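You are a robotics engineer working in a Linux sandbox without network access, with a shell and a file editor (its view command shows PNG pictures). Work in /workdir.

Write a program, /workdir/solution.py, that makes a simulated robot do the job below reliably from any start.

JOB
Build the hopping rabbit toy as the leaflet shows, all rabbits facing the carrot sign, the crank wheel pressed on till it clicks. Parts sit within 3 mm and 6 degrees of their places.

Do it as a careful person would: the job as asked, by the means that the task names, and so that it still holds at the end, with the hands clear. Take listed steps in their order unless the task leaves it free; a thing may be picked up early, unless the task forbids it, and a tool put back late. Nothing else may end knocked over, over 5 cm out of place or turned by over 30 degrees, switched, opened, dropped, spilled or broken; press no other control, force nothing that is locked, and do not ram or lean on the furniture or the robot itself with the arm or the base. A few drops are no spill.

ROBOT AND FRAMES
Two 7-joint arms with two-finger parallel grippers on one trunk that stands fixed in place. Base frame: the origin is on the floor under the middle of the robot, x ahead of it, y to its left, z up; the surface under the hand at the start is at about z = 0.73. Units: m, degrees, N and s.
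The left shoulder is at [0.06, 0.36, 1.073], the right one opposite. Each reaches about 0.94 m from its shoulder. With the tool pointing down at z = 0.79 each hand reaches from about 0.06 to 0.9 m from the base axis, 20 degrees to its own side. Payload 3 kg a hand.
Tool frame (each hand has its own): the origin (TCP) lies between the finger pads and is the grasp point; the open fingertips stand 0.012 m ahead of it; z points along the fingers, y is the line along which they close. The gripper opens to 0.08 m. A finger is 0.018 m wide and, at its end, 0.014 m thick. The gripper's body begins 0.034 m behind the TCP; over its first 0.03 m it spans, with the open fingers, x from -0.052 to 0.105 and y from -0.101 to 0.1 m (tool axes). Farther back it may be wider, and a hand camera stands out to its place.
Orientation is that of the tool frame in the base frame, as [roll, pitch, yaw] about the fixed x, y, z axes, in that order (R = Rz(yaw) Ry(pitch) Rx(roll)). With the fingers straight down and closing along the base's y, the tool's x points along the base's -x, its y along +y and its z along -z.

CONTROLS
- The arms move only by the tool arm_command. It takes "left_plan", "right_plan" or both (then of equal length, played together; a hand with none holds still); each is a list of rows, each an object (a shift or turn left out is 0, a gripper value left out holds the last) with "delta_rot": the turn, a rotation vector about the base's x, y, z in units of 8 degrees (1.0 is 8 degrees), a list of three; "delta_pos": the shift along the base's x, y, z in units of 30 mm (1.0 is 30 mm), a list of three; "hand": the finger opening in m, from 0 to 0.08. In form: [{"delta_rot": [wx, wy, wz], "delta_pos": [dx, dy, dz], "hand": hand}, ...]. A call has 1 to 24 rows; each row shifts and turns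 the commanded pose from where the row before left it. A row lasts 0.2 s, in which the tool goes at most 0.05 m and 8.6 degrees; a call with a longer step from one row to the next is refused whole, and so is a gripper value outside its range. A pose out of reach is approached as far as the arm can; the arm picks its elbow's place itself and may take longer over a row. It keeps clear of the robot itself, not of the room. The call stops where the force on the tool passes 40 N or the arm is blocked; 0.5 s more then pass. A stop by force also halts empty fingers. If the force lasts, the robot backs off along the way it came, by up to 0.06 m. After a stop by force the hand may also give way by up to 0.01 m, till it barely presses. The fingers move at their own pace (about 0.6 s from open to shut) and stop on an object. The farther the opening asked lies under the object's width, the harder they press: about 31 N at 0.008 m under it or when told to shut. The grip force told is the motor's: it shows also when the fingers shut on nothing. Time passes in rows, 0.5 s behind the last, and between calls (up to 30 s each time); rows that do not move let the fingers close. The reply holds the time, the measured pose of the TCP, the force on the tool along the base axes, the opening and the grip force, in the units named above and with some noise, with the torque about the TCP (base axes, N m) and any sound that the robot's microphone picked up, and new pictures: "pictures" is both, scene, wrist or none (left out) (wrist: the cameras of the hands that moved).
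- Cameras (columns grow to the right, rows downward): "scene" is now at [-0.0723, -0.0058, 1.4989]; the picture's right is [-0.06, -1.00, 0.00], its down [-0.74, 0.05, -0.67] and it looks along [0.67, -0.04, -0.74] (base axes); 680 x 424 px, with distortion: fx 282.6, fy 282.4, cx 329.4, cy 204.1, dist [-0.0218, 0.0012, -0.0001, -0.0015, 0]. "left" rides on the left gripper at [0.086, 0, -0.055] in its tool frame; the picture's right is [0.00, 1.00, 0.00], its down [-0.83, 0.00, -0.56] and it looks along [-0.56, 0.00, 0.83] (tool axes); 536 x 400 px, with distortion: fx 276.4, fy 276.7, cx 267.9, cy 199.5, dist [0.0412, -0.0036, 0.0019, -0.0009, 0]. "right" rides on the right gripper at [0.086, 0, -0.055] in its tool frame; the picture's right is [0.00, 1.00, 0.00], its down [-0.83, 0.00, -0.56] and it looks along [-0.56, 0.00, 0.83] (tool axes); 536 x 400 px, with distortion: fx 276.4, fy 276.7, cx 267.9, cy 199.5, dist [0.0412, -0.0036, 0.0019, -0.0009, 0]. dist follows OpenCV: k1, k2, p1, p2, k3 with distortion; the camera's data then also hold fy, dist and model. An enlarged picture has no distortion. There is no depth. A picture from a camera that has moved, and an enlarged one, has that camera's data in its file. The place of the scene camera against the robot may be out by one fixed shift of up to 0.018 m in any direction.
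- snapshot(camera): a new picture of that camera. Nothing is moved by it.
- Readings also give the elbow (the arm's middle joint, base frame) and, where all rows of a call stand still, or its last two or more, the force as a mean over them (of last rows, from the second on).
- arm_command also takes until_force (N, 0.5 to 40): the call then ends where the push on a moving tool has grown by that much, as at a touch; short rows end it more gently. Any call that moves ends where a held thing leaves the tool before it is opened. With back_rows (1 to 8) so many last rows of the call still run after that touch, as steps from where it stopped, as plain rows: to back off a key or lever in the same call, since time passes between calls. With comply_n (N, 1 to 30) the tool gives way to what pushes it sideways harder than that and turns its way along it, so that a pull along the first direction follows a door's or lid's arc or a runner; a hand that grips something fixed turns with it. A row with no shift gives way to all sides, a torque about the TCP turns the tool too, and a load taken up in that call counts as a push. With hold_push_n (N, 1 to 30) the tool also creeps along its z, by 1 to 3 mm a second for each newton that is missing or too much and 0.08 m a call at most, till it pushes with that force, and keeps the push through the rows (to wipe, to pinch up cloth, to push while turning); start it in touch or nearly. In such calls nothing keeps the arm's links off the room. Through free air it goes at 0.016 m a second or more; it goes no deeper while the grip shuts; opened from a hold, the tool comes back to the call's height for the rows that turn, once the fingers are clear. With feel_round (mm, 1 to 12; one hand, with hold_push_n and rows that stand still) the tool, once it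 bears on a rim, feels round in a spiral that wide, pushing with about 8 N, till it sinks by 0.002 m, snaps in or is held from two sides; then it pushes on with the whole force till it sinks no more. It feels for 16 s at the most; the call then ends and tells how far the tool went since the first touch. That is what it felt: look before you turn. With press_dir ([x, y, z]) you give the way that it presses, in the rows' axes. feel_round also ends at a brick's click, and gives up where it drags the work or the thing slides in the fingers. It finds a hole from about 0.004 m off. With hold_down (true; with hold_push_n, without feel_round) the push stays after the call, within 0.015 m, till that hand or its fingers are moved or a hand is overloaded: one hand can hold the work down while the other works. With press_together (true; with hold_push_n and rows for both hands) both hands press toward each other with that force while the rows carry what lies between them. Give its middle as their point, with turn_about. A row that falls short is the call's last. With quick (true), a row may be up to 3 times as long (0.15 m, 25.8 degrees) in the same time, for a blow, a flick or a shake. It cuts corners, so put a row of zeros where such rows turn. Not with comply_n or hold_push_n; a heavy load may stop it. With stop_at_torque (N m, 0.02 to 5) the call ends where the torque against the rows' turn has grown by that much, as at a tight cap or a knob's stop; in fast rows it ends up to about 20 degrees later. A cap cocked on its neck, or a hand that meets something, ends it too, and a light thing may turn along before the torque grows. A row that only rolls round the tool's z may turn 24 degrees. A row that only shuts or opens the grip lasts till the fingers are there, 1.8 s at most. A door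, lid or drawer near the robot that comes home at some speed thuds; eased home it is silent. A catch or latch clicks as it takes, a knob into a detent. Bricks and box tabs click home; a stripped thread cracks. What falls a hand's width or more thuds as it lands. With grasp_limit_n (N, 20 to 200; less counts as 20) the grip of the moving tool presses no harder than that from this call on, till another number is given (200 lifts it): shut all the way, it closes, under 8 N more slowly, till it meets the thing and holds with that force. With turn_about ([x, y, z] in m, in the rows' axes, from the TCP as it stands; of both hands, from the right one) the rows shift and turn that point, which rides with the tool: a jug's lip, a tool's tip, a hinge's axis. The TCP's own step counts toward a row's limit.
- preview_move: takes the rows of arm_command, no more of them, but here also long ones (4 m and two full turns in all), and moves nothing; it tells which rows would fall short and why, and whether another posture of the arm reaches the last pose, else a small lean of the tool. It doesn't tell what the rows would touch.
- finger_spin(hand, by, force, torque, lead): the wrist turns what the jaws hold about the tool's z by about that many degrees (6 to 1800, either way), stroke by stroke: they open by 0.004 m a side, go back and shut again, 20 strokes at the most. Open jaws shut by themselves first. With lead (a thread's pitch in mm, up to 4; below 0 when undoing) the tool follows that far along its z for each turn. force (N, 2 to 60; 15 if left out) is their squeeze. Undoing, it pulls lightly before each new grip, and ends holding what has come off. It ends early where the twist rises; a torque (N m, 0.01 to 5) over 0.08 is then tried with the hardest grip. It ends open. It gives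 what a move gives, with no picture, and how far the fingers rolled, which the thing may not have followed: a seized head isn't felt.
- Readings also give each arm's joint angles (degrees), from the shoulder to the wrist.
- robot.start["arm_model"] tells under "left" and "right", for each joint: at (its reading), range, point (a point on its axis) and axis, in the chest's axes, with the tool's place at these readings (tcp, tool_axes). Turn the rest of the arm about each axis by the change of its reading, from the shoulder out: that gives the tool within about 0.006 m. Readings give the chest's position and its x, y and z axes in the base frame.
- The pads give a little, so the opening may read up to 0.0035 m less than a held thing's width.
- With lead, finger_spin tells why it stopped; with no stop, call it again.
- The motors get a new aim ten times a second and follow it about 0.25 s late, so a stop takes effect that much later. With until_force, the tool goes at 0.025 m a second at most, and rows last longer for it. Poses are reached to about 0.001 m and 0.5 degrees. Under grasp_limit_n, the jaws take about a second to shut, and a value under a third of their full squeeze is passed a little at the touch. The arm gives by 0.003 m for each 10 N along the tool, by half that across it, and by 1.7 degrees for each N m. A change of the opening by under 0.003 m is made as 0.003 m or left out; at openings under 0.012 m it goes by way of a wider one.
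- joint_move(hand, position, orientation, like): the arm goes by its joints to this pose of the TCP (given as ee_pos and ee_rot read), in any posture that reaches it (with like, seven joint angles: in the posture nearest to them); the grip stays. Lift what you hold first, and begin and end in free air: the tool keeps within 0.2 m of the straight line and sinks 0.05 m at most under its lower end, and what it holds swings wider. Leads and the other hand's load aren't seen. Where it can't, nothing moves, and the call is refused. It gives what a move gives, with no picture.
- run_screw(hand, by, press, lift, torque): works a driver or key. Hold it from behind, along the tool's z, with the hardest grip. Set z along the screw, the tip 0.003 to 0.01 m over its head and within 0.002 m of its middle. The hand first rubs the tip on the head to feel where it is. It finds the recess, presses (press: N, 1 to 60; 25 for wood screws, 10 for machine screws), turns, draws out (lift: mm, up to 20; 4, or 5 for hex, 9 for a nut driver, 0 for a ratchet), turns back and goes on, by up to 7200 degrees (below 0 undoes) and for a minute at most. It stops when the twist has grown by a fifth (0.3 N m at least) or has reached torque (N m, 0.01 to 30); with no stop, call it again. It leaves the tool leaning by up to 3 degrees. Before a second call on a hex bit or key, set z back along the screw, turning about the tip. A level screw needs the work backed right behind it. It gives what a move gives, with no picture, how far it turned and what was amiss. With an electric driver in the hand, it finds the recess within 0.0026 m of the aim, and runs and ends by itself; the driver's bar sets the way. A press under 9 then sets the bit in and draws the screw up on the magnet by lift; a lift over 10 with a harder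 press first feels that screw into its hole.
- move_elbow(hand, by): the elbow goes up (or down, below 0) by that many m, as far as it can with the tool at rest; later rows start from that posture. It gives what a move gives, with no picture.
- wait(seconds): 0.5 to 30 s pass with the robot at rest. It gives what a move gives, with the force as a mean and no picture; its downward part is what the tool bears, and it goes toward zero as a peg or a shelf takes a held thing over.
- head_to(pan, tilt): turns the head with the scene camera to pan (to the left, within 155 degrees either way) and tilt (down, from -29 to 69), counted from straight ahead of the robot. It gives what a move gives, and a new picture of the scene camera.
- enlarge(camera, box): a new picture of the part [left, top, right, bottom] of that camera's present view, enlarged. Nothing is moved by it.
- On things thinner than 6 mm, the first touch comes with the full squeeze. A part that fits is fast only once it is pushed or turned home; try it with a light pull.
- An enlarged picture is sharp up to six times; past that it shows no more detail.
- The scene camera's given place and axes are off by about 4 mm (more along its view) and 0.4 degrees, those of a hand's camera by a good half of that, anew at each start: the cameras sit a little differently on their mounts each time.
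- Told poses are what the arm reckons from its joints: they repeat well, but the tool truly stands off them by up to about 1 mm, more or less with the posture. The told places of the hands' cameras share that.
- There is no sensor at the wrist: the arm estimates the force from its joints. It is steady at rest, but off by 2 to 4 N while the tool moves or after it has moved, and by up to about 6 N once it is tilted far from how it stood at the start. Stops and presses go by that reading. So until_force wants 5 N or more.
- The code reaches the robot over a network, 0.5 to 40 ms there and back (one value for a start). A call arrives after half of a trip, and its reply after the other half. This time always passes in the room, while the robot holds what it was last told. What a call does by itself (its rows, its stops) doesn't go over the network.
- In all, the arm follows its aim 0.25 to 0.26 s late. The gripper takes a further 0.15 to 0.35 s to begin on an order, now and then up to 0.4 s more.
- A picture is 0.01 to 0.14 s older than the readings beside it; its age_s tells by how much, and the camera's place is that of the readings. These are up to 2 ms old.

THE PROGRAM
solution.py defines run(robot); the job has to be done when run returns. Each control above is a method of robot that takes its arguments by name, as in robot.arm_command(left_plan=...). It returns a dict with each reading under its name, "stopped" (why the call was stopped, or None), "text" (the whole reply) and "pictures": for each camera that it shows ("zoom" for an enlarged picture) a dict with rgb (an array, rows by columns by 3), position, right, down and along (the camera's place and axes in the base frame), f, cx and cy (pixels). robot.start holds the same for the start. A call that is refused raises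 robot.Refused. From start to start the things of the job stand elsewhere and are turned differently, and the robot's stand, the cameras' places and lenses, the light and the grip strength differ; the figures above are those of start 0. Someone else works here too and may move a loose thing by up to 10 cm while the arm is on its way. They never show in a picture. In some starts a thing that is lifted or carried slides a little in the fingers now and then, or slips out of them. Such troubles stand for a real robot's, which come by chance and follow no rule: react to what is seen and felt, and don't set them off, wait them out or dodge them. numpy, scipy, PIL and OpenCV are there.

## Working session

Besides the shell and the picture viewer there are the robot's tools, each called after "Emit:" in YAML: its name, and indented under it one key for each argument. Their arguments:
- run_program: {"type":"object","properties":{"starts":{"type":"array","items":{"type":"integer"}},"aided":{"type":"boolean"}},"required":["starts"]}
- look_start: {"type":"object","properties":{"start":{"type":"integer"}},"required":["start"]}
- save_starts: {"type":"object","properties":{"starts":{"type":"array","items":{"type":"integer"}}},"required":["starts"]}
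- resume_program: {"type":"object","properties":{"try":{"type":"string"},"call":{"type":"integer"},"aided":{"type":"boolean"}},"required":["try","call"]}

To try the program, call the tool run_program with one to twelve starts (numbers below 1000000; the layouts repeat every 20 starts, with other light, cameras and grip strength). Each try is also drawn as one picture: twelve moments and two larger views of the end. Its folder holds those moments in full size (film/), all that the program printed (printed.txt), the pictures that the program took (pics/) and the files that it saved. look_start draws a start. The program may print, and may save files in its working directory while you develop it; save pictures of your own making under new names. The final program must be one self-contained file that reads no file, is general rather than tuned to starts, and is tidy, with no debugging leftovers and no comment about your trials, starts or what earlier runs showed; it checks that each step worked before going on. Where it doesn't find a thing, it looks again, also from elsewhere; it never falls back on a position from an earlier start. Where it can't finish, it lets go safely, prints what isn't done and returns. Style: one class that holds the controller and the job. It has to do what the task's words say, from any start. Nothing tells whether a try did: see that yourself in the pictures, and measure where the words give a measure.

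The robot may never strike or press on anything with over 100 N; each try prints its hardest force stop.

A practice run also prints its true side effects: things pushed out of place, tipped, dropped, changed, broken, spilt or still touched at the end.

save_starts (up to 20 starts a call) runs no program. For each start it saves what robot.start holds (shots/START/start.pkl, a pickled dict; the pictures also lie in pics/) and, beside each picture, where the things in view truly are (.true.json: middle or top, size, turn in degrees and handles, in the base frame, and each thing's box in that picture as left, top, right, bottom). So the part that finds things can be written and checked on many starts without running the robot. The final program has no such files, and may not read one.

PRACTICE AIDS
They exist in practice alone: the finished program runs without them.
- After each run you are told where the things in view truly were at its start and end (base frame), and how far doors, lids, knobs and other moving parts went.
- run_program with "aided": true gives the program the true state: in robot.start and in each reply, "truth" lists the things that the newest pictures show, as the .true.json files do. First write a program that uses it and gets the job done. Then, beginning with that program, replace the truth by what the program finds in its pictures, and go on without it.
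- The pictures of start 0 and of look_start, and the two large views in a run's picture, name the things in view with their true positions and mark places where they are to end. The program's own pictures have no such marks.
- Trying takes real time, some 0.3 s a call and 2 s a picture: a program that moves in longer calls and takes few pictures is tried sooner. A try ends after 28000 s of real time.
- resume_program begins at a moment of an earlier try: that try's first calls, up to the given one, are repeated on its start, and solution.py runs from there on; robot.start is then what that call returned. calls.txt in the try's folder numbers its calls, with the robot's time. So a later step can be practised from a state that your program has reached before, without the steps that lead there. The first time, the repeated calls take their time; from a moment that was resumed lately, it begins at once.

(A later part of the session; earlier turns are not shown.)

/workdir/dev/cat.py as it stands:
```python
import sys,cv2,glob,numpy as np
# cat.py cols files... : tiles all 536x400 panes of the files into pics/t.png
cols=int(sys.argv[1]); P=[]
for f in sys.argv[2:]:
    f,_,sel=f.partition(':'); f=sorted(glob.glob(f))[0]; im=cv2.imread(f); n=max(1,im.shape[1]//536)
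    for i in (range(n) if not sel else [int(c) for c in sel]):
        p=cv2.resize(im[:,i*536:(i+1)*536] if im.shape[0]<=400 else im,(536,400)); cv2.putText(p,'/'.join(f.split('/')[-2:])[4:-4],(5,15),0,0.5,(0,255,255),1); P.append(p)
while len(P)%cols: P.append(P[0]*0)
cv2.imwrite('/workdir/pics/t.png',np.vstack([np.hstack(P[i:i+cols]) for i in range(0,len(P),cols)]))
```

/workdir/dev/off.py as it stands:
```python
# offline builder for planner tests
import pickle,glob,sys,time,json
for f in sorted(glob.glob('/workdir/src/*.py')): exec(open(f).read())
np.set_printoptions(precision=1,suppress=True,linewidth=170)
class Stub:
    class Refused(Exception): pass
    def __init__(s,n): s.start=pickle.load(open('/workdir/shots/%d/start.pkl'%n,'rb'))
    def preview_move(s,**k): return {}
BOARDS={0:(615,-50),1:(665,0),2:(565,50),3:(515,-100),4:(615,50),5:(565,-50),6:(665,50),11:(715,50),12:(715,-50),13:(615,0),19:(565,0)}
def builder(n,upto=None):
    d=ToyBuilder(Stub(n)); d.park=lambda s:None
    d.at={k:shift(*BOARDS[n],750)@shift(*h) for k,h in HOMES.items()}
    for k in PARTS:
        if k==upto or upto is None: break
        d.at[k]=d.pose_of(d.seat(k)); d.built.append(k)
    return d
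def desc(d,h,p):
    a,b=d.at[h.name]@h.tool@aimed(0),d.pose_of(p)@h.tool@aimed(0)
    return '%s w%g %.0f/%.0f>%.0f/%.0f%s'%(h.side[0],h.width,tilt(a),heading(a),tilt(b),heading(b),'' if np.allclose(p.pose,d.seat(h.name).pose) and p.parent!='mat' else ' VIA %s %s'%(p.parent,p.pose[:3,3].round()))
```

Emit:
run_program:
  starts: [100,101,102,103,104,105,106,107,108,109,111,112]

```text
start 100: the program ran to its end; ended at 507 s after 439 calls; force stops 0; side effects: none; picture: runs/043_start100/film.png
truly, at the start (base frame, m): end wall middle [0.685, 0.14, 0.804], turned -90.0 degrees; end wall middle [0.685, 0.195, 0.804], turned -90.0 degrees; cam shaft middle [0.57, -0.057, 0.779], turned -146.0 degrees; grass deck middle [0.493, -0.05, 0.765], turned -90.0 degrees; guide block middle [0.545, -0.235, 0.763], turned -90.0 degrees; white hopping rabbit middle [0.545, 0.12, 0.807], turned -90.0 degrees; guide block middle [0.545, -0.29, 0.763], turned -90.0 degrees; pink hopping rabbit middle [0.545, 0.192, 0.807], turned -90.0 degrees; guide block middle [0.545, -0.345, 0.763], turned -90.0 degrees; yellow hopping rabbit middle [0.545, 0.264, 0.807], turned -90.0 degrees; carrot sign middle [0.685, -0.34, 0.787], turned -90.0 degrees; crank wheel middle [0.685, -0.259, 0.772], turned 163.0 degrees; cam toy board middle [0.615, -0.05, 0.757], turned -90.0 degrees; toy plinth middle [0.675, -0.05, 0.759], turned -90.0 degrees
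truly, at the end (base frame, m): end wall middle [0.675, -0.15, 0.811], turned -90.0 degrees; end wall middle [0.675, 0.05, 0.811], turned -90.0 degrees; cam shaft middle [0.675, -0.057, 0.804], turned 178.0 degrees; grass deck middle [0.676, -0.05, 0.855], turned -90.0 degrees; guide block middle [0.676, 0.016, 0.859], turned -90.0 degrees; white hopping rabbit middle [0.676, 0.017, 0.875], turned -90.0 degrees; guide block middle [0.675, -0.038, 0.859], turned -90.0 degrees; pink hopping rabbit middle [0.675, -0.038, 0.886], turned -90.0 degrees; guide block middle [0.676, -0.092, 0.859], turned -90.0 degrees; yellow hopping rabbit middle [0.676, -0.092, 0.885], turned -90.0 degrees; carrot sign middle [0.676, -0.132, 0.884], turned -90.0 degrees; crank wheel middle [0.675, -0.182, 0.806], turned 0.0 degrees
the deck slipped out of the fingers; trying again
The toy is built.

start 101: the program ran to its end; ended at 471 s after 430 calls; force stops 0; side effects: none; picture: runs/043_start101/film.png
truly, at the start (base frame, m): end wall middle [0.735, 0.19, 0.804], turned -90.0 degrees; end wall middle [0.735, 0.245, 0.804], turned -90.0 degrees; cam shaft middle [0.62, -0.007, 0.779], turned -146.0 degrees; grass deck middle [0.543, 0.0, 0.765], turned -90.0 degrees; guide block middle [0.595, -0.185, 0.763], turned -90.0 degrees; white hopping rabbit middle [0.595, 0.171, 0.807], turned -90.0 degrees; guide block middle [0.595, -0.24, 0.763], turned -90.0 degrees; pink hopping rabbit middle [0.595, 0.243, 0.807], turned -90.0 degrees; guide block middle [0.595, -0.295, 0.763], turned -90.0 degrees; yellow hopping rabbit middle [0.595, 0.315, 0.807], turned -90.0 degrees; carrot sign middle [0.735, -0.29, 0.787], turned -90.0 degrees; crank wheel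 middle [0.735, -0.209, 0.772], turned 163.0 degrees; toy plinth middle [0.725, 0.0, 0.759], turned -90.0 degrees; cam toy board middle [0.665, 0.0, 0.757], turned -90.0 degrees
truly, at the end (base frame, m): end wall middle [0.725, -0.1, 0.811], turned -90.0 degrees; end wall middle [0.725, 0.1, 0.811], turned -90.0 degrees; cam shaft middle [0.726, -0.007, 0.804], turned 175.0 degrees; grass deck middle [0.725, 0.001, 0.855], turned -90.0 degrees; guide block middle [0.726, 0.067, 0.859], turned -90.0 degrees; white hopping rabbit middle [0.725, 0.067, 0.875], turned -90.0 degrees; guide block middle [0.725, 0.013, 0.859], turned -90.0 degrees; pink hopping rabbit middle [0.724, 0.013, 0.885], turned -90.0 degrees; guide block middle [0.726, -0.041, 0.859], turned -90.0 degrees; yellow hopping rabbit middle [0.726, -0.041, 0.886], turned -90.0 degrees; carrot sign middle [0.726, -0.081, 0.884], turned -90.0 degrees; crank wheel middle [0.726, -0.131, 0.806], turned 0.0 degrees
The toy is built.

start 102: the program ran to its end; ended at 450 s after 412 calls; force stops 0; side effects: none; picture: runs/043_start102/film.png
truly, at the start (base frame, m): end wall middle [0.635, 0.24, 0.804], turned -90.0 degrees; end wall middle [0.635, 0.295, 0.804], turned -90.0 degrees; cam shaft middle [0.52, 0.043, 0.779], turned -146.0 degrees; grass deck middle [0.443, 0.05, 0.765], turned -90.0 degrees; guide block middle [0.495, -0.135, 0.763], turned -90.0 degrees; white hopping rabbit middle [0.495, 0.22, 0.807], turned -90.0 degrees; guide block middle [0.495, -0.19, 0.763], turned -90.0 degrees; pink hopping rabbit middle [0.495, 0.292, 0.807], turned -90.0 degrees; guide block middle [0.495, -0.245, 0.763], turned -90.0 degrees; yellow hopping rabbit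 middle [0.495, 0.364, 0.807], turned -90.0 degrees; carrot sign middle [0.635, -0.24, 0.787], turned -90.0 degrees; crank wheel middle [0.635, -0.159, 0.772], turned 163.0 degrees; cam toy board middle [0.565, 0.05, 0.757], turned -90.0 degrees; toy plinth middle [0.625, 0.05, 0.759], turned -90.0 degrees; cam toy leaflet middle [0.898, 0.012, 0.863], turned -91.0 degrees
truly, at the end (base frame, m): end wall middle [0.626, -0.05, 0.811], turned -90.0 degrees; end wall middle [0.625, 0.15, 0.811], turned -90.0 degrees; cam shaft middle [0.626, 0.044, 0.804], turned 3.0 degrees; grass deck middle [0.626, 0.05, 0.855], turned -90.0 degrees; guide block middle [0.626, 0.116, 0.859], turned -90.0 degrees; white hopping rabbit middle [0.626, 0.116, 0.875], turned -91.0 degrees; guide block middle [0.626, 0.062, 0.859], turned -90.0 degrees; pink hopping rabbit middle [0.625, 0.062, 0.885], turned -90.0 degrees; guide block middle [0.626, 0.008, 0.859], turned -90.0 degrees; yellow hopping rabbit middle [0.627, 0.008, 0.886], turned -90.0 degrees; carrot sign middle [0.626, -0.032, 0.884], turned -90.0 degrees; crank wheel middle [0.626, -0.081, 0.806], turned 179.0 degrees
The toy is built.

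start 103: the program ran to its end; ended at 524 s after 489 calls; force stops 0; side effects: none; picture: runs/043_start103/film.png
truly, at the start (base frame, m): end wall middle [0.585, 0.09, 0.804], turned -90.0 degrees; end wall middle [0.585, 0.145, 0.804], turned -90.0 degrees; cam shaft middle [0.47, -0.107, 0.779], turned -146.0 degrees; grass deck middle [0.393, -0.1, 0.765], turned -90.0 degrees; guide block middle [0.445, -0.285, 0.763], turned -90.0 degrees; white hopping rabbit middle [0.445, 0.07, 0.807], turned -90.0 degrees; guide block middle [0.445, -0.34, 0.763], turned -90.0 degrees; pink hopping rabbit middle [0.445, 0.142, 0.807], turned -90.0 degrees; guide block middle [0.445, -0.395, 0.763], turned -90.0 degrees; yellow hopping rabbit middle [0.445, 0.214, 0.807], turned -90.0 degrees; carrot sign middle [0.585, -0.39, 0.787], turned -90.0 degrees; crank wheel middle [0.585, -0.31, 0.772], turned 163.0 degrees; toy plinth middle [0.575, -0.1, 0.759], turned -90.0 degrees; cam toy board middle [0.515, -0.1, 0.757], turned -90.0 degrees; cam toy leaflet middle [0.817, -0.119, 0.863], turned -96.0 degrees
truly, at the end (base frame, m): end wall middle [0.575, -0.2, 0.811], turned -90.0 degrees; end wall middle [0.575, 0.0, 0.811], turned -90.0 degrees; cam shaft middle [0.576, -0.106, 0.804], turned 152.0 degrees; grass deck middle [0.576, -0.1, 0.855], turned -90.0 degrees; guide block middle [0.576, -0.034, 0.859], turned -90.0 degrees; white hopping rabbit middle [0.577, -0.034, 0.875], turned -90.0 degrees; guide block middle [0.576, -0.088, 0.859], turned -90.0 degrees; pink hopping rabbit middle [0.576, -0.088, 0.886], turned -90.0 degrees; guide block middle [0.576, -0.142, 0.859], turned -90.0 degrees; yellow hopping rabbit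 middle [0.576, -0.142, 0.885], turned -90.0 degrees; carrot sign middle [0.576, -0.182, 0.884], turned -90.0 degrees; crank wheel middle [0.576, -0.231, 0.806], turned 180.0 degrees
the left wall has slid in the fingers; trying again
The toy is built.

start 104: the program ran to its end; ended at 477 s after 430 calls; force stops 0; side effects: none; picture: runs/043_start104/film.png
truly, at the start (base frame, m): end wall middle [0.685, 0.24, 0.804], turned -90.0 degrees; end wall middle [0.685, 0.295, 0.804], turned -90.0 degrees; cam shaft middle [0.57, 0.043, 0.779], turned -146.0 degrees; grass deck middle [0.493, 0.05, 0.765], turned -90.0 degrees; guide block middle [0.545, -0.135, 0.763], turned -90.0 degrees; white hopping rabbit middle [0.545, 0.22, 0.807], turned -90.0 degrees; guide block middle [0.545, -0.19, 0.763], turned -90.0 degrees; pink hopping rabbit middle [0.545, 0.292, 0.807], turned -90.0 degrees; guide block middle [0.545, -0.245, 0.763], turned -90.0 degrees; yellow hopping rabbit middle [0.545, 0.364, 0.807], turned -90.0 degrees; carrot sign middle [0.685, -0.24, 0.787], turned -90.0 degrees; crank wheel middle [0.685, -0.16, 0.772], turned 163.0 degrees; cam toy board middle [0.615, 0.05, 0.757], turned -90.0 degrees; toy plinth middle [0.675, 0.05, 0.759], turned -90.0 degrees
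truly, at the end (base frame, m): end wall middle [0.675, -0.05, 0.811], turned -90.0 degrees; end wall middle [0.675, 0.15, 0.811], turned -90.0 degrees; cam shaft middle [0.675, 0.044, 0.804], turned 166.0 degrees; grass deck middle [0.676, 0.05, 0.855], turned -90.0 degrees; guide block middle [0.676, 0.116, 0.859], turned -90.0 degrees; white hopping rabbit middle [0.676, 0.116, 0.875], turned -90.0 degrees; guide block middle [0.676, 0.062, 0.859], turned -90.0 degrees; pink hopping rabbit middle [0.675, 0.063, 0.886], turned -89.0 degrees; guide block middle [0.676, 0.008, 0.859], turned -90.0 degrees; yellow hopping rabbit middle [0.676, 0.009, 0.885], turned -90.0 degrees; carrot sign middle [0.675, -0.032, 0.884], turned -91.0 degrees; crank wheel middle [0.674, -0.08, 0.806], turned 179.0 degrees
The toy is built.

start 105: the program ran to its end; ended at 504 s after 435 calls; force stops 0; side effects: none; picture: runs/043_start105/film.png
truly, at the start (base frame, m): end wall middle [0.635, 0.14, 0.804], turned -90.0 degrees; end wall middle [0.635, 0.195, 0.804], turned -90.0 degrees; cam shaft middle [0.52, -0.057, 0.779], turned -146.0 degrees; grass deck middle [0.443, -0.05, 0.765], turned -90.0 degrees; guide block middle [0.495, -0.235, 0.763], turned -90.0 degrees; white hopping rabbit middle [0.495, 0.12, 0.807], turned -90.0 degrees; guide block middle [0.495, -0.29, 0.763], turned -90.0 degrees; pink hopping rabbit middle [0.495, 0.192, 0.807], turned -90.0 degrees; guide block middle [0.495, -0.345, 0.763], turned -90.0 degrees; yellow hopping rabbit middle [0.495, 0.264, 0.807], turned -90.0 degrees; carrot sign middle [0.635, -0.34, 0.787], turned -90.0 degrees; crank wheel middle [0.635, -0.259, 0.772], turned 163.0 degrees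; toy plinth middle [0.625, -0.05, 0.759], turned -90.0 degrees; cam toy board middle [0.565, -0.05, 0.757], turned -90.0 degrees; cam toy leaflet middle [0.885, 0.056, 0.863], turned -95.0 degrees
truly, at the end (base frame, m): end wall middle [0.625, -0.15, 0.811], turned -90.0 degrees; end wall middle [0.625, 0.05, 0.811], turned -90.0 degrees; cam shaft middle [0.625, -0.056, 0.804], turned 26.0 degrees; grass deck middle [0.626, -0.05, 0.855], turned -90.0 degrees; guide block middle [0.625, 0.016, 0.859], turned -90.0 degrees; white hopping rabbit middle [0.626, 0.016, 0.875], turned -90.0 degrees; guide block middle [0.625, -0.039, 0.859], turned -90.0 degrees; pink hopping rabbit middle [0.625, -0.038, 0.885], turned -90.0 degrees; guide block middle [0.626, -0.092, 0.859], turned -90.0 degrees; yellow hopping rabbit middle [0.626, -0.092, 0.885], turned -90.0 degrees; carrot sign middle [0.626, -0.132, 0.884], turned -90.0 degrees; crank wheel middle [0.626, -0.181, 0.806], turned 180.0 degrees
The toy is built.

start 106: the program ran to its end; ended at 492 s after 449 calls; force stops 0; side effects: none; picture: runs/043_start106/film.png
truly, at the start (base frame, m): end wall middle [0.735, 0.24, 0.804], turned -90.0 degrees; end wall middle [0.735, 0.295, 0.804], turned -90.0 degrees; cam shaft middle [0.62, 0.043, 0.779], turned -146.0 degrees; grass deck middle [0.543, 0.05, 0.765], turned -90.0 degrees; guide block middle [0.595, -0.135, 0.763], turned -90.0 degrees; white hopping rabbit middle [0.595, 0.22, 0.807], turned -90.0 degrees; guide block middle [0.595, -0.19, 0.763], turned -90.0 degrees; pink hopping rabbit middle [0.595, 0.292, 0.807], turned -90.0 degrees; guide block middle [0.595, -0.245, 0.763], turned -90.0 degrees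; yellow hopping rabbit middle [0.595, 0.364, 0.807], turned -90.0 degrees; carrot sign middle [0.735, -0.24, 0.787], turned -90.0 degrees; crank wheel middle [0.735, -0.16, 0.772], turned 163.0 degrees; cam toy board middle [0.665, 0.05, 0.757], turned -90.0 degrees; toy plinth middle [0.725, 0.05, 0.759], turned -90.0 degrees
truly, at the end (base frame, m): end wall middle [0.725, -0.05, 0.811], turned -90.0 degrees; end wall middle [0.725, 0.15, 0.811], turned -90.0 degrees; cam shaft middle [0.725, 0.043, 0.804], turned 4.0 degrees; grass deck middle [0.726, 0.05, 0.855], turned -90.0 degrees; guide block middle [0.726, 0.116, 0.859], turned -90.0 degrees; white hopping rabbit middle [0.726, 0.117, 0.875], turned -90.0 degrees; guide block middle [0.726, 0.062, 0.859], turned -90.0 degrees; pink hopping rabbit middle [0.725, 0.062, 0.886], turned -90.0 degrees; guide block middle [0.726, 0.008, 0.859], turned -90.0 degrees; yellow hopping rabbit middle [0.726, 0.009, 0.885], turned -90.0 degrees; carrot sign middle [0.726, -0.032, 0.884], turned -90.0 degrees; crank wheel middle [0.725, -0.081, 0.806], turned 0.0 degrees
The toy is built.

start 107: the program ran to its end; ended at 611 s after 491 calls; force stops 0; side effects: none; picture: runs/043_start107/film.png
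truly, at the start (base frame, m): end wall middle [0.735, 0.19, 0.804], turned -90.0 degrees; end wall middle [0.735, 0.245, 0.804], turned -90.0 degrees; cam shaft middle [0.62, -0.007, 0.779], turned -146.0 degrees; grass deck middle [0.543, 0.0, 0.765], turned -90.0 degrees; guide block middle [0.595, -0.185, 0.763], turned -90.0 degrees; white hopping rabbit middle [0.595, 0.171, 0.807], turned -90.0 degrees; guide block middle [0.595, -0.24, 0.763], turned -90.0 degrees; pink hopping rabbit middle [0.595, 0.243, 0.807], turned -90.0 degrees; guide block middle [0.595, -0.295, 0.763], turned -90.0 degrees; yellow hopping rabbit middle [0.595, 0.315, 0.807], turned -90.0 degrees; carrot sign middle [0.735, -0.29, 0.787], turned -90.0 degrees; crank wheel middle [0.735, -0.209, 0.772], turned 163.0 degrees; toy plinth middle [0.725, 0.0, 0.759], turned -90.0 degrees; cam toy board middle [0.665, 0.0, 0.757], turned -90.0 degrees; cam toy leaflet middle [0.955, -0.018, 0.863], turned -89.0 degrees
truly, at the end (base frame, m): end wall middle [0.726, -0.099, 0.811], turned -90.0 degrees; end wall middle [0.727, 0.101, 0.811], turned -90.0 degrees; cam shaft middle [0.726, -0.005, 0.804], turned 176.0 degrees; grass deck middle [0.727, 0.0, 0.855], turned -90.0 degrees; guide block middle [0.727, 0.067, 0.859], turned -90.0 degrees; white hopping rabbit middle [0.727, 0.067, 0.875], turned -90.0 degrees; guide block middle [0.727, 0.012, 0.859], turned -90.0 degrees; pink hopping rabbit middle [0.726, 0.012, 0.886], turned -90.0 degrees; guide block middle [0.727, -0.042, 0.859], turned -90.0 degrees; yellow hopping rabbit middle [0.727, -0.041, 0.885], turned -90.0 degrees; carrot sign middle [0.726, -0.082, 0.884], turned -90.0 degrees; crank wheel middle [0.726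, -0.13, 0.806], turned 180.0 degrees
the left wall has slid in the fingers; trying again
the deck slipped out of the fingers; trying again
The toy is built.

start 108: the program ran to its end; ended at 2661 s after 1883 calls; force stops 0; side effects: none; picture: runs/043_start108/film.png
truly, at the start (base frame, m): end wall middle [0.735, 0.24, 0.804], turned -90.0 degrees; end wall middle [0.735, 0.295, 0.804], turned -90.0 degrees; cam shaft middle [0.62, 0.043, 0.779], turned -146.0 degrees; grass deck middle [0.543, 0.05, 0.765], turned -90.0 degrees; guide block middle [0.595, -0.135, 0.763], turned -90.0 degrees; white hopping rabbit middle [0.595, 0.221, 0.807], turned -90.0 degrees; guide block middle [0.595, -0.19, 0.763], turned -90.0 degrees; pink hopping rabbit middle [0.595, 0.293, 0.807], turned -90.0 degrees; guide block middle [0.595, -0.245, 0.763], turned -90.0 degrees; yellow hopping rabbit middle [0.595, 0.365, 0.807], turned -90.0 degrees; carrot sign middle [0.735, -0.24, 0.787], turned -90.0 degrees; crank wheel middle [0.735, -0.159, 0.772], turned 163.0 degrees; cam toy board middle [0.665, 0.05, 0.757], turned -90.0 degrees; toy plinth middle [0.725, 0.05, 0.759], turned -90.0 degrees
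truly, at the end (base frame, m): end wall middle [0.725, -0.05, 0.811], turned -90.0 degrees; end wall middle [0.725, 0.15, 0.811], turned -90.0 degrees; cam shaft middle [0.725, 0.044, 0.804], turned 19.0 degrees; grass deck middle [0.725, 0.05, 0.855], turned -90.0 degrees; guide block middle [0.584, -0.156, 0.765], turned 92.0 degrees; white hopping rabbit middle [0.595, 0.221, 0.807], turned -90.0 degrees; guide block middle [0.595, -0.19, 0.763], turned -89.0 degrees; pink hopping rabbit middle [0.595, 0.293, 0.807], turned -90.0 degrees; guide block middle [0.595, -0.245, 0.763], turned -90.0 degrees; yellow hopping rabbit middle [0.595, 0.365, 0.807], turned -90.0 degrees; carrot sign middle [0.735, -0.24, 0.787], turned -90.0 degrees; crank wheel middle [0.725, -0.08, 0.806], turned 179.0 degrees
the left guide slipped out of the fingers; trying again
the left guide was not found; trying again
the left guide was not found; trying again
the left guide was not found; trying again
the left guide was not found; trying again
the left guide was not found; trying again
the left guide was not found; trying again
the left guide was not found; trying again
the left guide was not found; trying again
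the left guide was not found; trying again
the left guide was not found; trying again
the left guide was not found; trying again
the left guide could not be put in its place
Not done: left guide, middle guide, right guide, yellow rabbit, pink rabbit, white rabbit, carrot sign

start 109: the program ran to its end; ended at 476 s after 423 calls; force stops 0; side effects: none; picture: runs/043_start109/film.png
truly, at the start (base frame, m): end wall middle [0.635, 0.24, 0.804], turned -90.0 degrees; end wall middle [0.635, 0.295, 0.804], turned -90.0 degrees; cam shaft middle [0.52, 0.043, 0.779], turned -146.0 degrees; grass deck middle [0.443, 0.05, 0.765], turned -90.0 degrees; guide block middle [0.495, -0.135, 0.763], turned -90.0 degrees; white hopping rabbit middle [0.495, 0.22, 0.807], turned -90.0 degrees; guide block middle [0.495, -0.19, 0.763], turned -90.0 degrees; pink hopping rabbit middle [0.495, 0.292, 0.807], turned -90.0 degrees; guide block middle [0.495, -0.245, 0.763], turned -90.0 degrees; yellow hopping rabbit middle [0.495, 0.364, 0.807], turned -90.0 degrees; carrot sign middle [0.635, -0.24, 0.787], turned -90.0 degrees; crank wheel middle [0.635, -0.159, 0.772], turned 163.0 degrees; cam toy board middle [0.565, 0.05, 0.757], turned -90.0 degrees; toy plinth middle [0.625, 0.05, 0.759], turned -90.0 degrees
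truly, at the end (base frame, m): end wall middle [0.625, -0.05, 0.811], turned -90.0 degrees; end wall middle [0.625, 0.15, 0.811], turned -90.0 degrees; cam shaft middle [0.625, 0.043, 0.804], turned 179.0 degrees; grass deck middle [0.626, 0.05, 0.855], turned -90.0 degrees; guide block middle [0.625, 0.117, 0.859], turned -90.0 degrees; white hopping rabbit middle [0.626, 0.117, 0.875], turned -90.0 degrees; guide block middle [0.626, 0.063, 0.859], turned -90.0 degrees; pink hopping rabbit middle [0.625, 0.063, 0.886], turned -90.0 degrees; guide block middle [0.626, 0.008, 0.859], turned -90.0 degrees; yellow hopping rabbit middle [0.626, 0.009, 0.885], turned -90.0 degrees; carrot sign middle [0.626, -0.031, 0.884], turned -90.0 degrees; crank wheel middle [0.625, -0.081, 0.806], turned 0.0 degrees
The toy is built.

start 111: the program ran to its end; ended at 501 s after 430 calls; force stops 0; side effects: none; picture: runs/043_start111/film.png
truly, at the start (base frame, m): end wall middle [0.785, 0.24, 0.804], turned -90.0 degrees; end wall middle [0.785, 0.295, 0.804], turned -90.0 degrees; cam shaft middle [0.67, 0.043, 0.779], turned -146.0 degrees; grass deck middle [0.593, 0.05, 0.765], turned -90.0 degrees; guide block middle [0.645, -0.135, 0.763], turned -90.0 degrees; white hopping rabbit middle [0.645, 0.22, 0.807], turned -90.0 degrees; guide block middle [0.645, -0.19, 0.763], turned -90.0 degrees; pink hopping rabbit middle [0.645, 0.292, 0.807], turned -90.0 degrees; guide block middle [0.645, -0.245, 0.763], turned -90.0 degrees; yellow hopping rabbit middle [0.645, 0.364, 0.807], turned -90.0 degrees; carrot sign middle [0.785, -0.24, 0.787], turned -90.0 degrees; crank wheel middle [0.785, -0.16, 0.772], turned 163.0 degrees;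 cam toy board middle [0.715, 0.05, 0.757], turned -90.0 degrees; toy plinth middle [0.775, 0.05, 0.759], turned -90.0 degrees
truly, at the end (base frame, m): end wall middle [0.775, -0.05, 0.811], turned -90.0 degrees; end wall middle [0.775, 0.15, 0.811], turned -90.0 degrees; cam shaft middle [0.775, 0.044, 0.804], turned 19.0 degrees; grass deck middle [0.776, 0.05, 0.855], turned -90.0 degrees; guide block middle [0.775, 0.117, 0.859], turned -90.0 degrees; white hopping rabbit middle [0.775, 0.117, 0.875], turned -90.0 degrees; guide block middle [0.776, 0.063, 0.859], turned -90.0 degrees; pink hopping rabbit middle [0.775, 0.063, 0.885], turned -90.0 degrees; guide block middle [0.776, 0.009, 0.859], turned -90.0 degrees; yellow hopping rabbit middle [0.776, 0.009, 0.885], turned -90.0 degrees; carrot sign middle [0.776, -0.032, 0.884], turned -90.0 degrees; crank wheel middle [0.775, -0.08, 0.806], turned 169.0 degrees
The toy is built.

start 112: the program ran to its end; ended at 544 s after 493 calls; force stops 0; side effects: none; picture: runs/043_start112/film.png
truly, at the start (base frame, m): end wall middle [0.785, 0.14, 0.804], turned -90.0 degrees; end wall middle [0.785, 0.195, 0.804], turned -90.0 degrees; cam shaft middle [0.67, -0.057, 0.779], turned -146.0 degrees; grass deck middle [0.593, -0.05, 0.765], turned -90.0 degrees; guide block middle [0.645, -0.235, 0.763], turned -90.0 degrees; white hopping rabbit middle [0.645, 0.12, 0.807], turned -90.0 degrees; guide block middle [0.645, -0.29, 0.763], turned -90.0 degrees; pink hopping rabbit middle [0.645, 0.192, 0.807], turned -90.0 degrees; guide block middle [0.645, -0.345, 0.763], turned -90.0 degrees; yellow hopping rabbit middle [0.645, 0.264, 0.807], turned -90.0 degrees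; carrot sign middle [0.785, -0.34, 0.787], turned -90.0 degrees; crank wheel middle [0.785, -0.26, 0.772], turned 163.0 degrees; cam toy board middle [0.715, -0.05, 0.757], turned -90.0 degrees; toy plinth middle [0.775, -0.05, 0.759], turned -90.0 degrees
truly, at the end (base frame, m): end wall middle [0.776, -0.15, 0.811], turned -90.0 degrees; end wall middle [0.776, 0.05, 0.811], turned -90.0 degrees; cam shaft middle [0.776, -0.057, 0.804], turned 6.0 degrees; grass deck middle [0.776, -0.05, 0.855], turned -90.0 degrees; guide block middle [0.776, 0.017, 0.859], turned -90.0 degrees; white hopping rabbit middle [0.777, 0.017, 0.875], turned -90.0 degrees; guide block middle [0.776, -0.038, 0.859], turned -90.0 degrees; pink hopping rabbit middle [0.775, -0.037, 0.885], turned -90.0 degrees; guide block middle [0.776, -0.091, 0.859], turned -90.0 degrees; yellow hopping rabbit middle [0.777, -0.091, 0.885], turned -90.0 degrees; carrot sign middle [0.776, -0.131, 0.884], turned -90.0 degrees; crank wheel middle [0.775, -0.181, 0.806], turned 0.0 degrees
The toy is built.
```

```bash
cd /workdir; cp -r src old/src_043; ls runs/043_start108/pics | wc -l; ls runs/043_start108/pics | sed -n 300,340p | tr '\n' ' '; sed -n 225,275p runs/043_start108/calls.txt | tr '\n' ';' | cut -c1-1800
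```

```text
2892
1119_zoom.png 1122_right.json 1122_right.png 1123_right.json 1123_right.png 1124_zoom.json 1124_zoom.png 1125_right.json 1125_right.png 1126_zoom.json 1126_zoom.png 1127_right.json 1127_right.png 1128_zoom.json 1128_zoom.png 1129_right.json 1129_right.png 112_left.json 112_left.png 1130_zoom.json 1130_zoom.png 1131_right.json 1131_right.png 1132_zoom.json 1132_zoom.png 1133_right.json 1133_right.png 1134_zoom.json 1134_zoom.png 1135_right.json 1135_right.png 1136_zoom.json 1136_zoom.png 1138_right.json 1138_right.png 1139_zoom.json 1139_zoom.png 1142_left.json 1142_left.png 1143_zoom.json 1143_zoom.png 225 278.0 s snapshot;226 278.1 s enlarge;227 281.2 s snapshot;228 281.2 s enlarge;229 284.3 s snapshot;230 284.3 s enlarge;231 286.5 s snapshot;232 286.5 s enlarge;233 290.9 s arm_command;234 293.4 s arm_command;235 293.4 s snapshot;236 293.9 s snapshot;237 293.9 s enlarge;238 295.2 s snapshot;239 295.2 s enlarge;240 297.6 s snapshot;241 297.6 s enlarge;242 300.3 s snapshot;243 300.4 s enlarge;244 303.2 s snapshot;245 303.2 s enlarge;246 309.5 s arm_command;247 309.5 s snapshot;248 309.5 s enlarge;249 312.9 s arm_command;250 312.9 s snapshot;251 312.9 s enlarge;252 316.0 s arm_command;253 316.0 s snapshot;254 316.1 s enlarge;255 320.3 s arm_command;256 320.3 s snapshot;257 320.9 s snapshot;258 320.9 s enlarge;259 321.7 s snapshot;260 321.8 s enlarge;261 323.0 s snapshot;262 323.1 s enlarge;263 325.4 s snapshot;264 325.4 s enlarge;265 327.9 s snapshot;266 328.0 s enlarge;267 330.8 s snapshot;268 330.8 s enlarge;269 336.9 s arm_command;270 337.0 s snapshot;271 337.0 s enlarge;272 340.7 s arm_command;273 340.7 s snapshot;274 340.7 s enlarge;275 344.1 s arm_command;
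```

View /workdir/runs/043_start108/film.png

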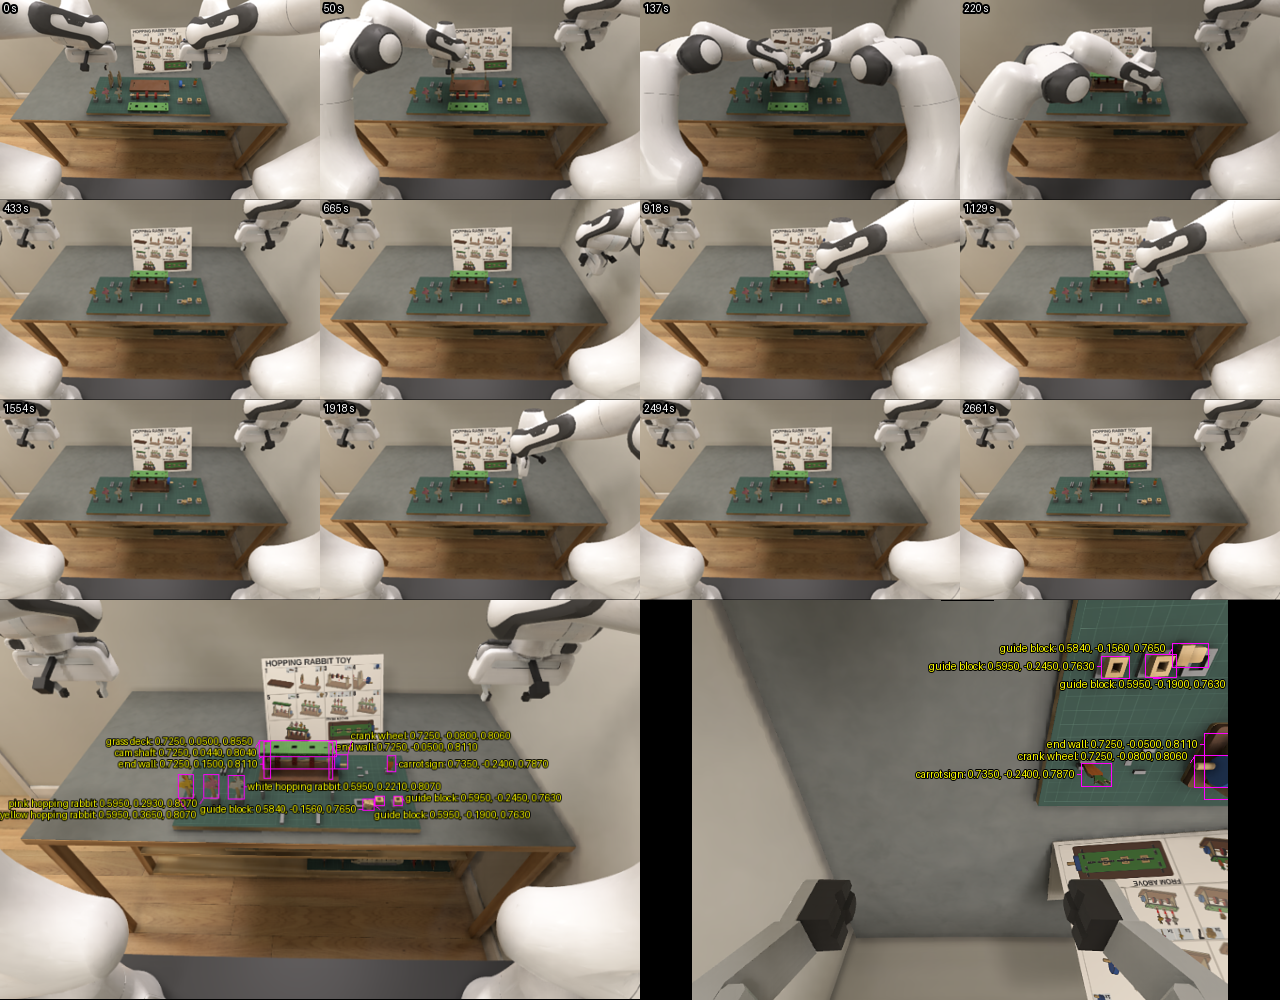

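```bash
cd /workdir && sed -n 200,226p runs/043_start108/calls.txt | tr '\n' ';'; echo; ls runs/043_start108/pics | grep '^2[01-3][0-9]_.*png' | tr '\n' ' '; python dev/cat.py 3 runs/043_start108/pics/2{21,23,24,26,28,30}_*.png 2>&1 | tail -1
```

```text
200 242.0 s snapshot;201 242.0 s enlarge;202 243.5 s snapshot;203 243.5 s enlarge;204 244.7 s snapshot;205 244.7 s enlarge;206 247.5 s snapshot;207 247.6 s enlarge;208 249.8 s snapshot;209 249.9 s enlarge;210 252.9 s snapshot;211 252.9 s enlarge;212 258.1 s arm_command;213 262.0 s arm_command;214 262.0 s snapshot;215 262.1 s enlarge;216 266.5 s arm_command;217 270.4 s arm_command;218 270.4 s snapshot;219 270.5 s enlarge;220 274.7 s arm_command;221 277.2 s arm_command;222 277.2 s snapshot;223 277.7 s snapshot;224 277.7 s enlarge;225 278.0 s snapshot;226 278.1 s enlarge;
204_left.png 208_left.png 211_left.png 212_zoom.png 214_left.png 215_zoom.png 223_right.png 224_zoom.png 226_right.png 227_right.png 228_zoom.png 229_right.png 230_zoom.png 231_right.png 232_zoom.png 233_right.png 234_zoom.png 235_right.png 237_zoom.png 238_right.png 239_zoom.png IndexError: list index out of range
```

```bash
cd /workdir && sed -n 180,200p runs/043_start108/calls.txt | tr '\n' ';'; python dev/cat.py 3 runs/043_start108/pics/2{15,24,26,28,30,32,34,37,39}_*.png 2>&1 | tail -1
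```

```text
180 215.0 s arm_command;181 215.0 s snapshot;182 219.9 s arm_command;183 219.9 s snapshot;184 219.9 s enlarge;185 222.7 s arm_command;186 222.7 s snapshot;187 222.7 s enlarge;188 224.1 s arm_command;189 225.6 s arm_command;190 227.3 s arm_command;191 228.3 s wait;192 232.6 s arm_command;193 237.1 s arm_command;194 237.1 s snapshot;195 237.2 s enlarge;196 240.4 s arm_command;197 240.4 s snapshot;198 241.0 s snapshot;199 241.0 s enlarge;200 242.0 s snapshot;
```

View /workdir/pics/t.png

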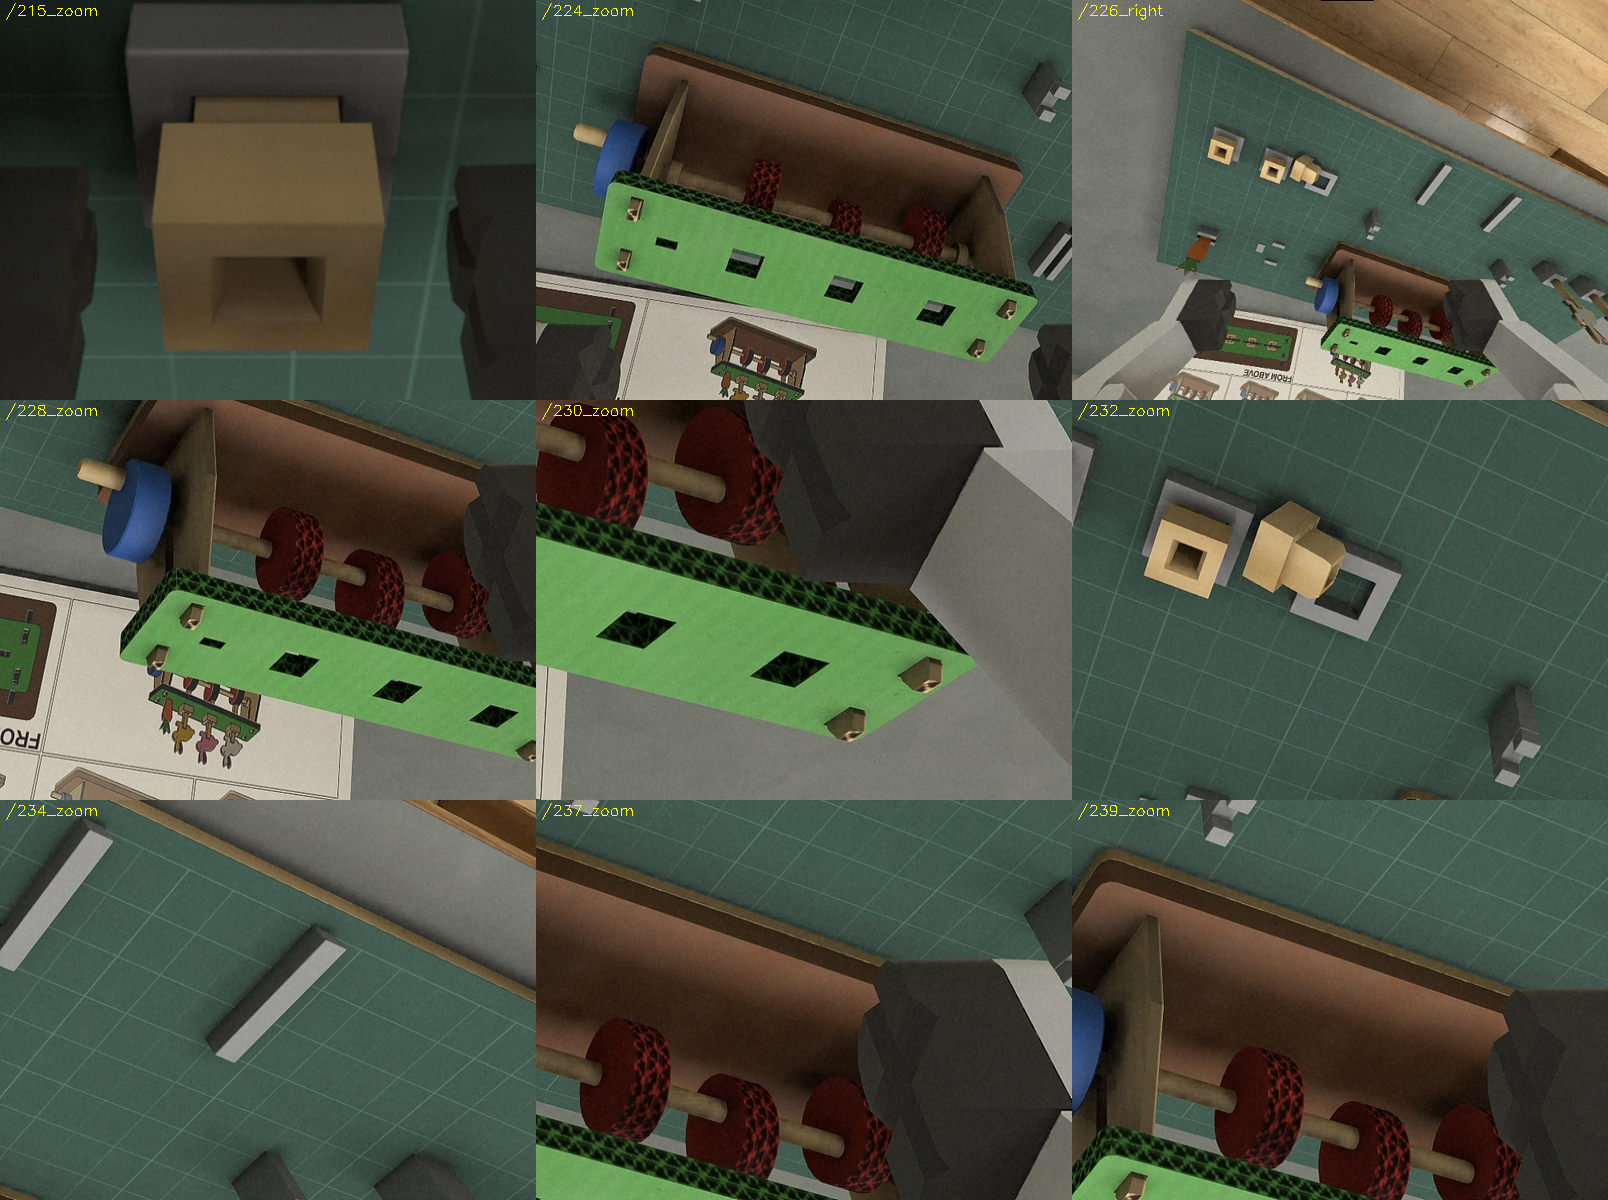

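```bash
cd /workdir && for s in 100 107 108; do echo $s; grep -n -B5 -A3 ' wait' runs/043_start$s/calls.txt | cut -d- -f2- | cut -d: -f2- | tr '\n' ';' | cut -c1-900; echo; done; cat dev/x62.py; cat dev/loc.py; ls runs/043_start100/pics | grep png | sort -n | sed -n 95,125p | tr '\n' ' '
```

```text
100
158 187.4 s snapshot;159 190.2 s arm_command;160 190.2 s snapshot;161 192.0 s arm_command;162 193.5 s arm_command;163 194.5 s wait;164 198.6 s arm_command;165 198.6 s snapshot;166 198.6 s enlarge;

107
169 198.3 s arm_command;170 198.3 s snapshot;171 200.2 s arm_command;172 201.7 s arm_command;173 203.2 s arm_command;174 204.2 s wait;175 207.9 s arm_command;176 207.9 s snapshot;177 207.9 s enlarge;

108
186 222.7 s snapshot;187 222.7 s enlarge;188 224.1 s arm_command;189 225.6 s arm_command;190 227.3 s arm_command;191 228.3 s wait;192 232.6 s arm_command;193 237.1 s arm_command;194 237.1 s snapshot;

# drop survey: each part is dropped once on its way; only locate is tried, then the part counts as known
def MAIN(d):
    global FAULTS
    rng=np.random.default_rng(int(d.robot.start['pictures']['scene']['rgb'].sum())); d.find_kit()
    names=list(PARTS); order=[names[i] for i in (rng.integers(8,11),rng.integers(5,8),11,3,rng.integers(0,2),2,4)]
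    for name in order:
        try:
            if 'rabbit' in name or 'guide' in name or 'carrot' in name or 'crank' in name: goal=d.at['plinth']@shift(*PARTS[name].seat)@shift(z=60)
            else: goal=raised(d.pose_of(d.seat(name)),60)
            hold=next(d.usual_holds(name,None))[1]; FAULTS={(name,'way'):('drop',float(rng.uniform(0.05,0.95)))}
            log('== DROP',name); d.pick(hold); d.carry_to(goal)
        except Setback as e: log('SETBACK',e)
        try:
            for s in d.OTHER: d.leave(s)
            d.resurvey(name); d.locate(name); builtins.print(name,'found',d.true_miss(name,d.at[name]))
        except Setback as e:
            builtins.print(name,str(e)[:40]); d.hold=None; d.at[name]=shift(0,0,-500)
# offline sightings on a dumped station: loc.py RUN K
exec(open('/workdir/dev/off.py').read()); import cv2,os
def run_sight(run,k,show=True):
    f='/workdir/runs/%s/v%03d'%(run,k); D=pickle.load(open(f+'.pkl','rb')); S=pickle.load(open(f+'_sight.pkl','rb'))
    d=ToyBuilder(Stub(0)); d.at=dict(D['at']); d.built=D['built']; name=S['name']
    sc=[(fingers(D['gap']),D['tool'])]; pool=[]
    for j in range(k,k+9):
        g='/workdir/runs/%s/v%03d.pkl'%(run,j)
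        if not os.path.exists(g): break
        E=pickle.load(open(g,'rb'))
        if np.abs(E['tool']-D['tool']).max()>0.5: break
        pool+=[View(im.astype('f4'),c,fo,ce,di,sc) for im,c,fo,ce,di in E['views'][(j>k):]]
    def look(side,*pts):
        if not pts: return pool[:1]
        c=pts[0].mean(0); ok=[(np.linalg.norm(project(v,c)[0]-np.array(v.image.shape[1::-1])/2),i) for i,v in enumerate(pool) if i]
        return [pool[0],pool[min(ok)[1]]] if ok and min(ok)[0]<130 else pool[:1]
    d.look=look; t=time.time(); r=d.sightings(name,D['side'],S['likely']); 
    tr=[np.array(x['centre'])*1000 for x in D['truth'] if name.split()[-1] in x['name'].split()]
    def miss(p):
        c=carry(p,d.shapes[name].corners); m=(c.min(0)+c.max(0))/2; return min((m-x for x in tr),key=np.linalg.norm).round() if tr else None
    print(run,k,name,'%.1fs'%(time.time()-t),*['%.2f %s'%(s,miss(p)) for s,p,v in r[:4]])
    return d,name,pool,r
def panes(d,name,pool,r):
    def dr(v,p):
        im=np.clip(v.image[...,::-1],0,255).astype('u1').copy()
        for q in project(v,carry(p,edge_points(d.shapes[name],p,v,d.around(name),4)[0]))[0]: cv2.circle(im,q.round().astype(int),1,(255,0,255),-1)
        return cv2.resize(im[::-1,::-1],(536,400))
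    v=pool[0]; odd=np.linalg.norm(odd_edges(v,d.around(name)),axis=2); im=(v.image[...,::-1]*0.7); im[...,2]+=odd*200; im=np.clip(im,0,255).astype('u1')
    for i,s in enumerate(odd_spots(v,d.at['mat'],d.obstacles(name),bounding_ball(d.shapes[name])[1])): cv2.circle(im,project(v,s)[0].round().astype(int),10-2*i,(255,255,0),1)
    return [im[::-1,::-1]]+[dr(v,p) for s,p,v in r[:2]]+[im*0]*(2-len(r[:2]))
if __name__=='__main__':
    rows=[np.hstack(panes(*run_sight(a.split(':')[0],int(a.split(':')[1])))) for a in sys.argv[1:]]
    cv2.imwrite('/workdir/pics/t.png',np.vstack(rows))
245_left.png 249_right.png 250_zoom.png 252_right.png 253_zoom.png 257_right.png 258_zoom.png 260_right.png 261_zoom.png 265_right.png 270_right.png 271_zoom.png 273_right.png 274_zoom.png 276_right.png 277_zoom.png 282_right.png 283_zoom.png 285_right.png 286_zoom.png 289_right.png 295_right.png 296_zoom.png 298_right.png 299_zoom.png 301_right.png 302_zoom.png 306_right.png 307_zoom.png 309_right.png 310_zoom.png 
```

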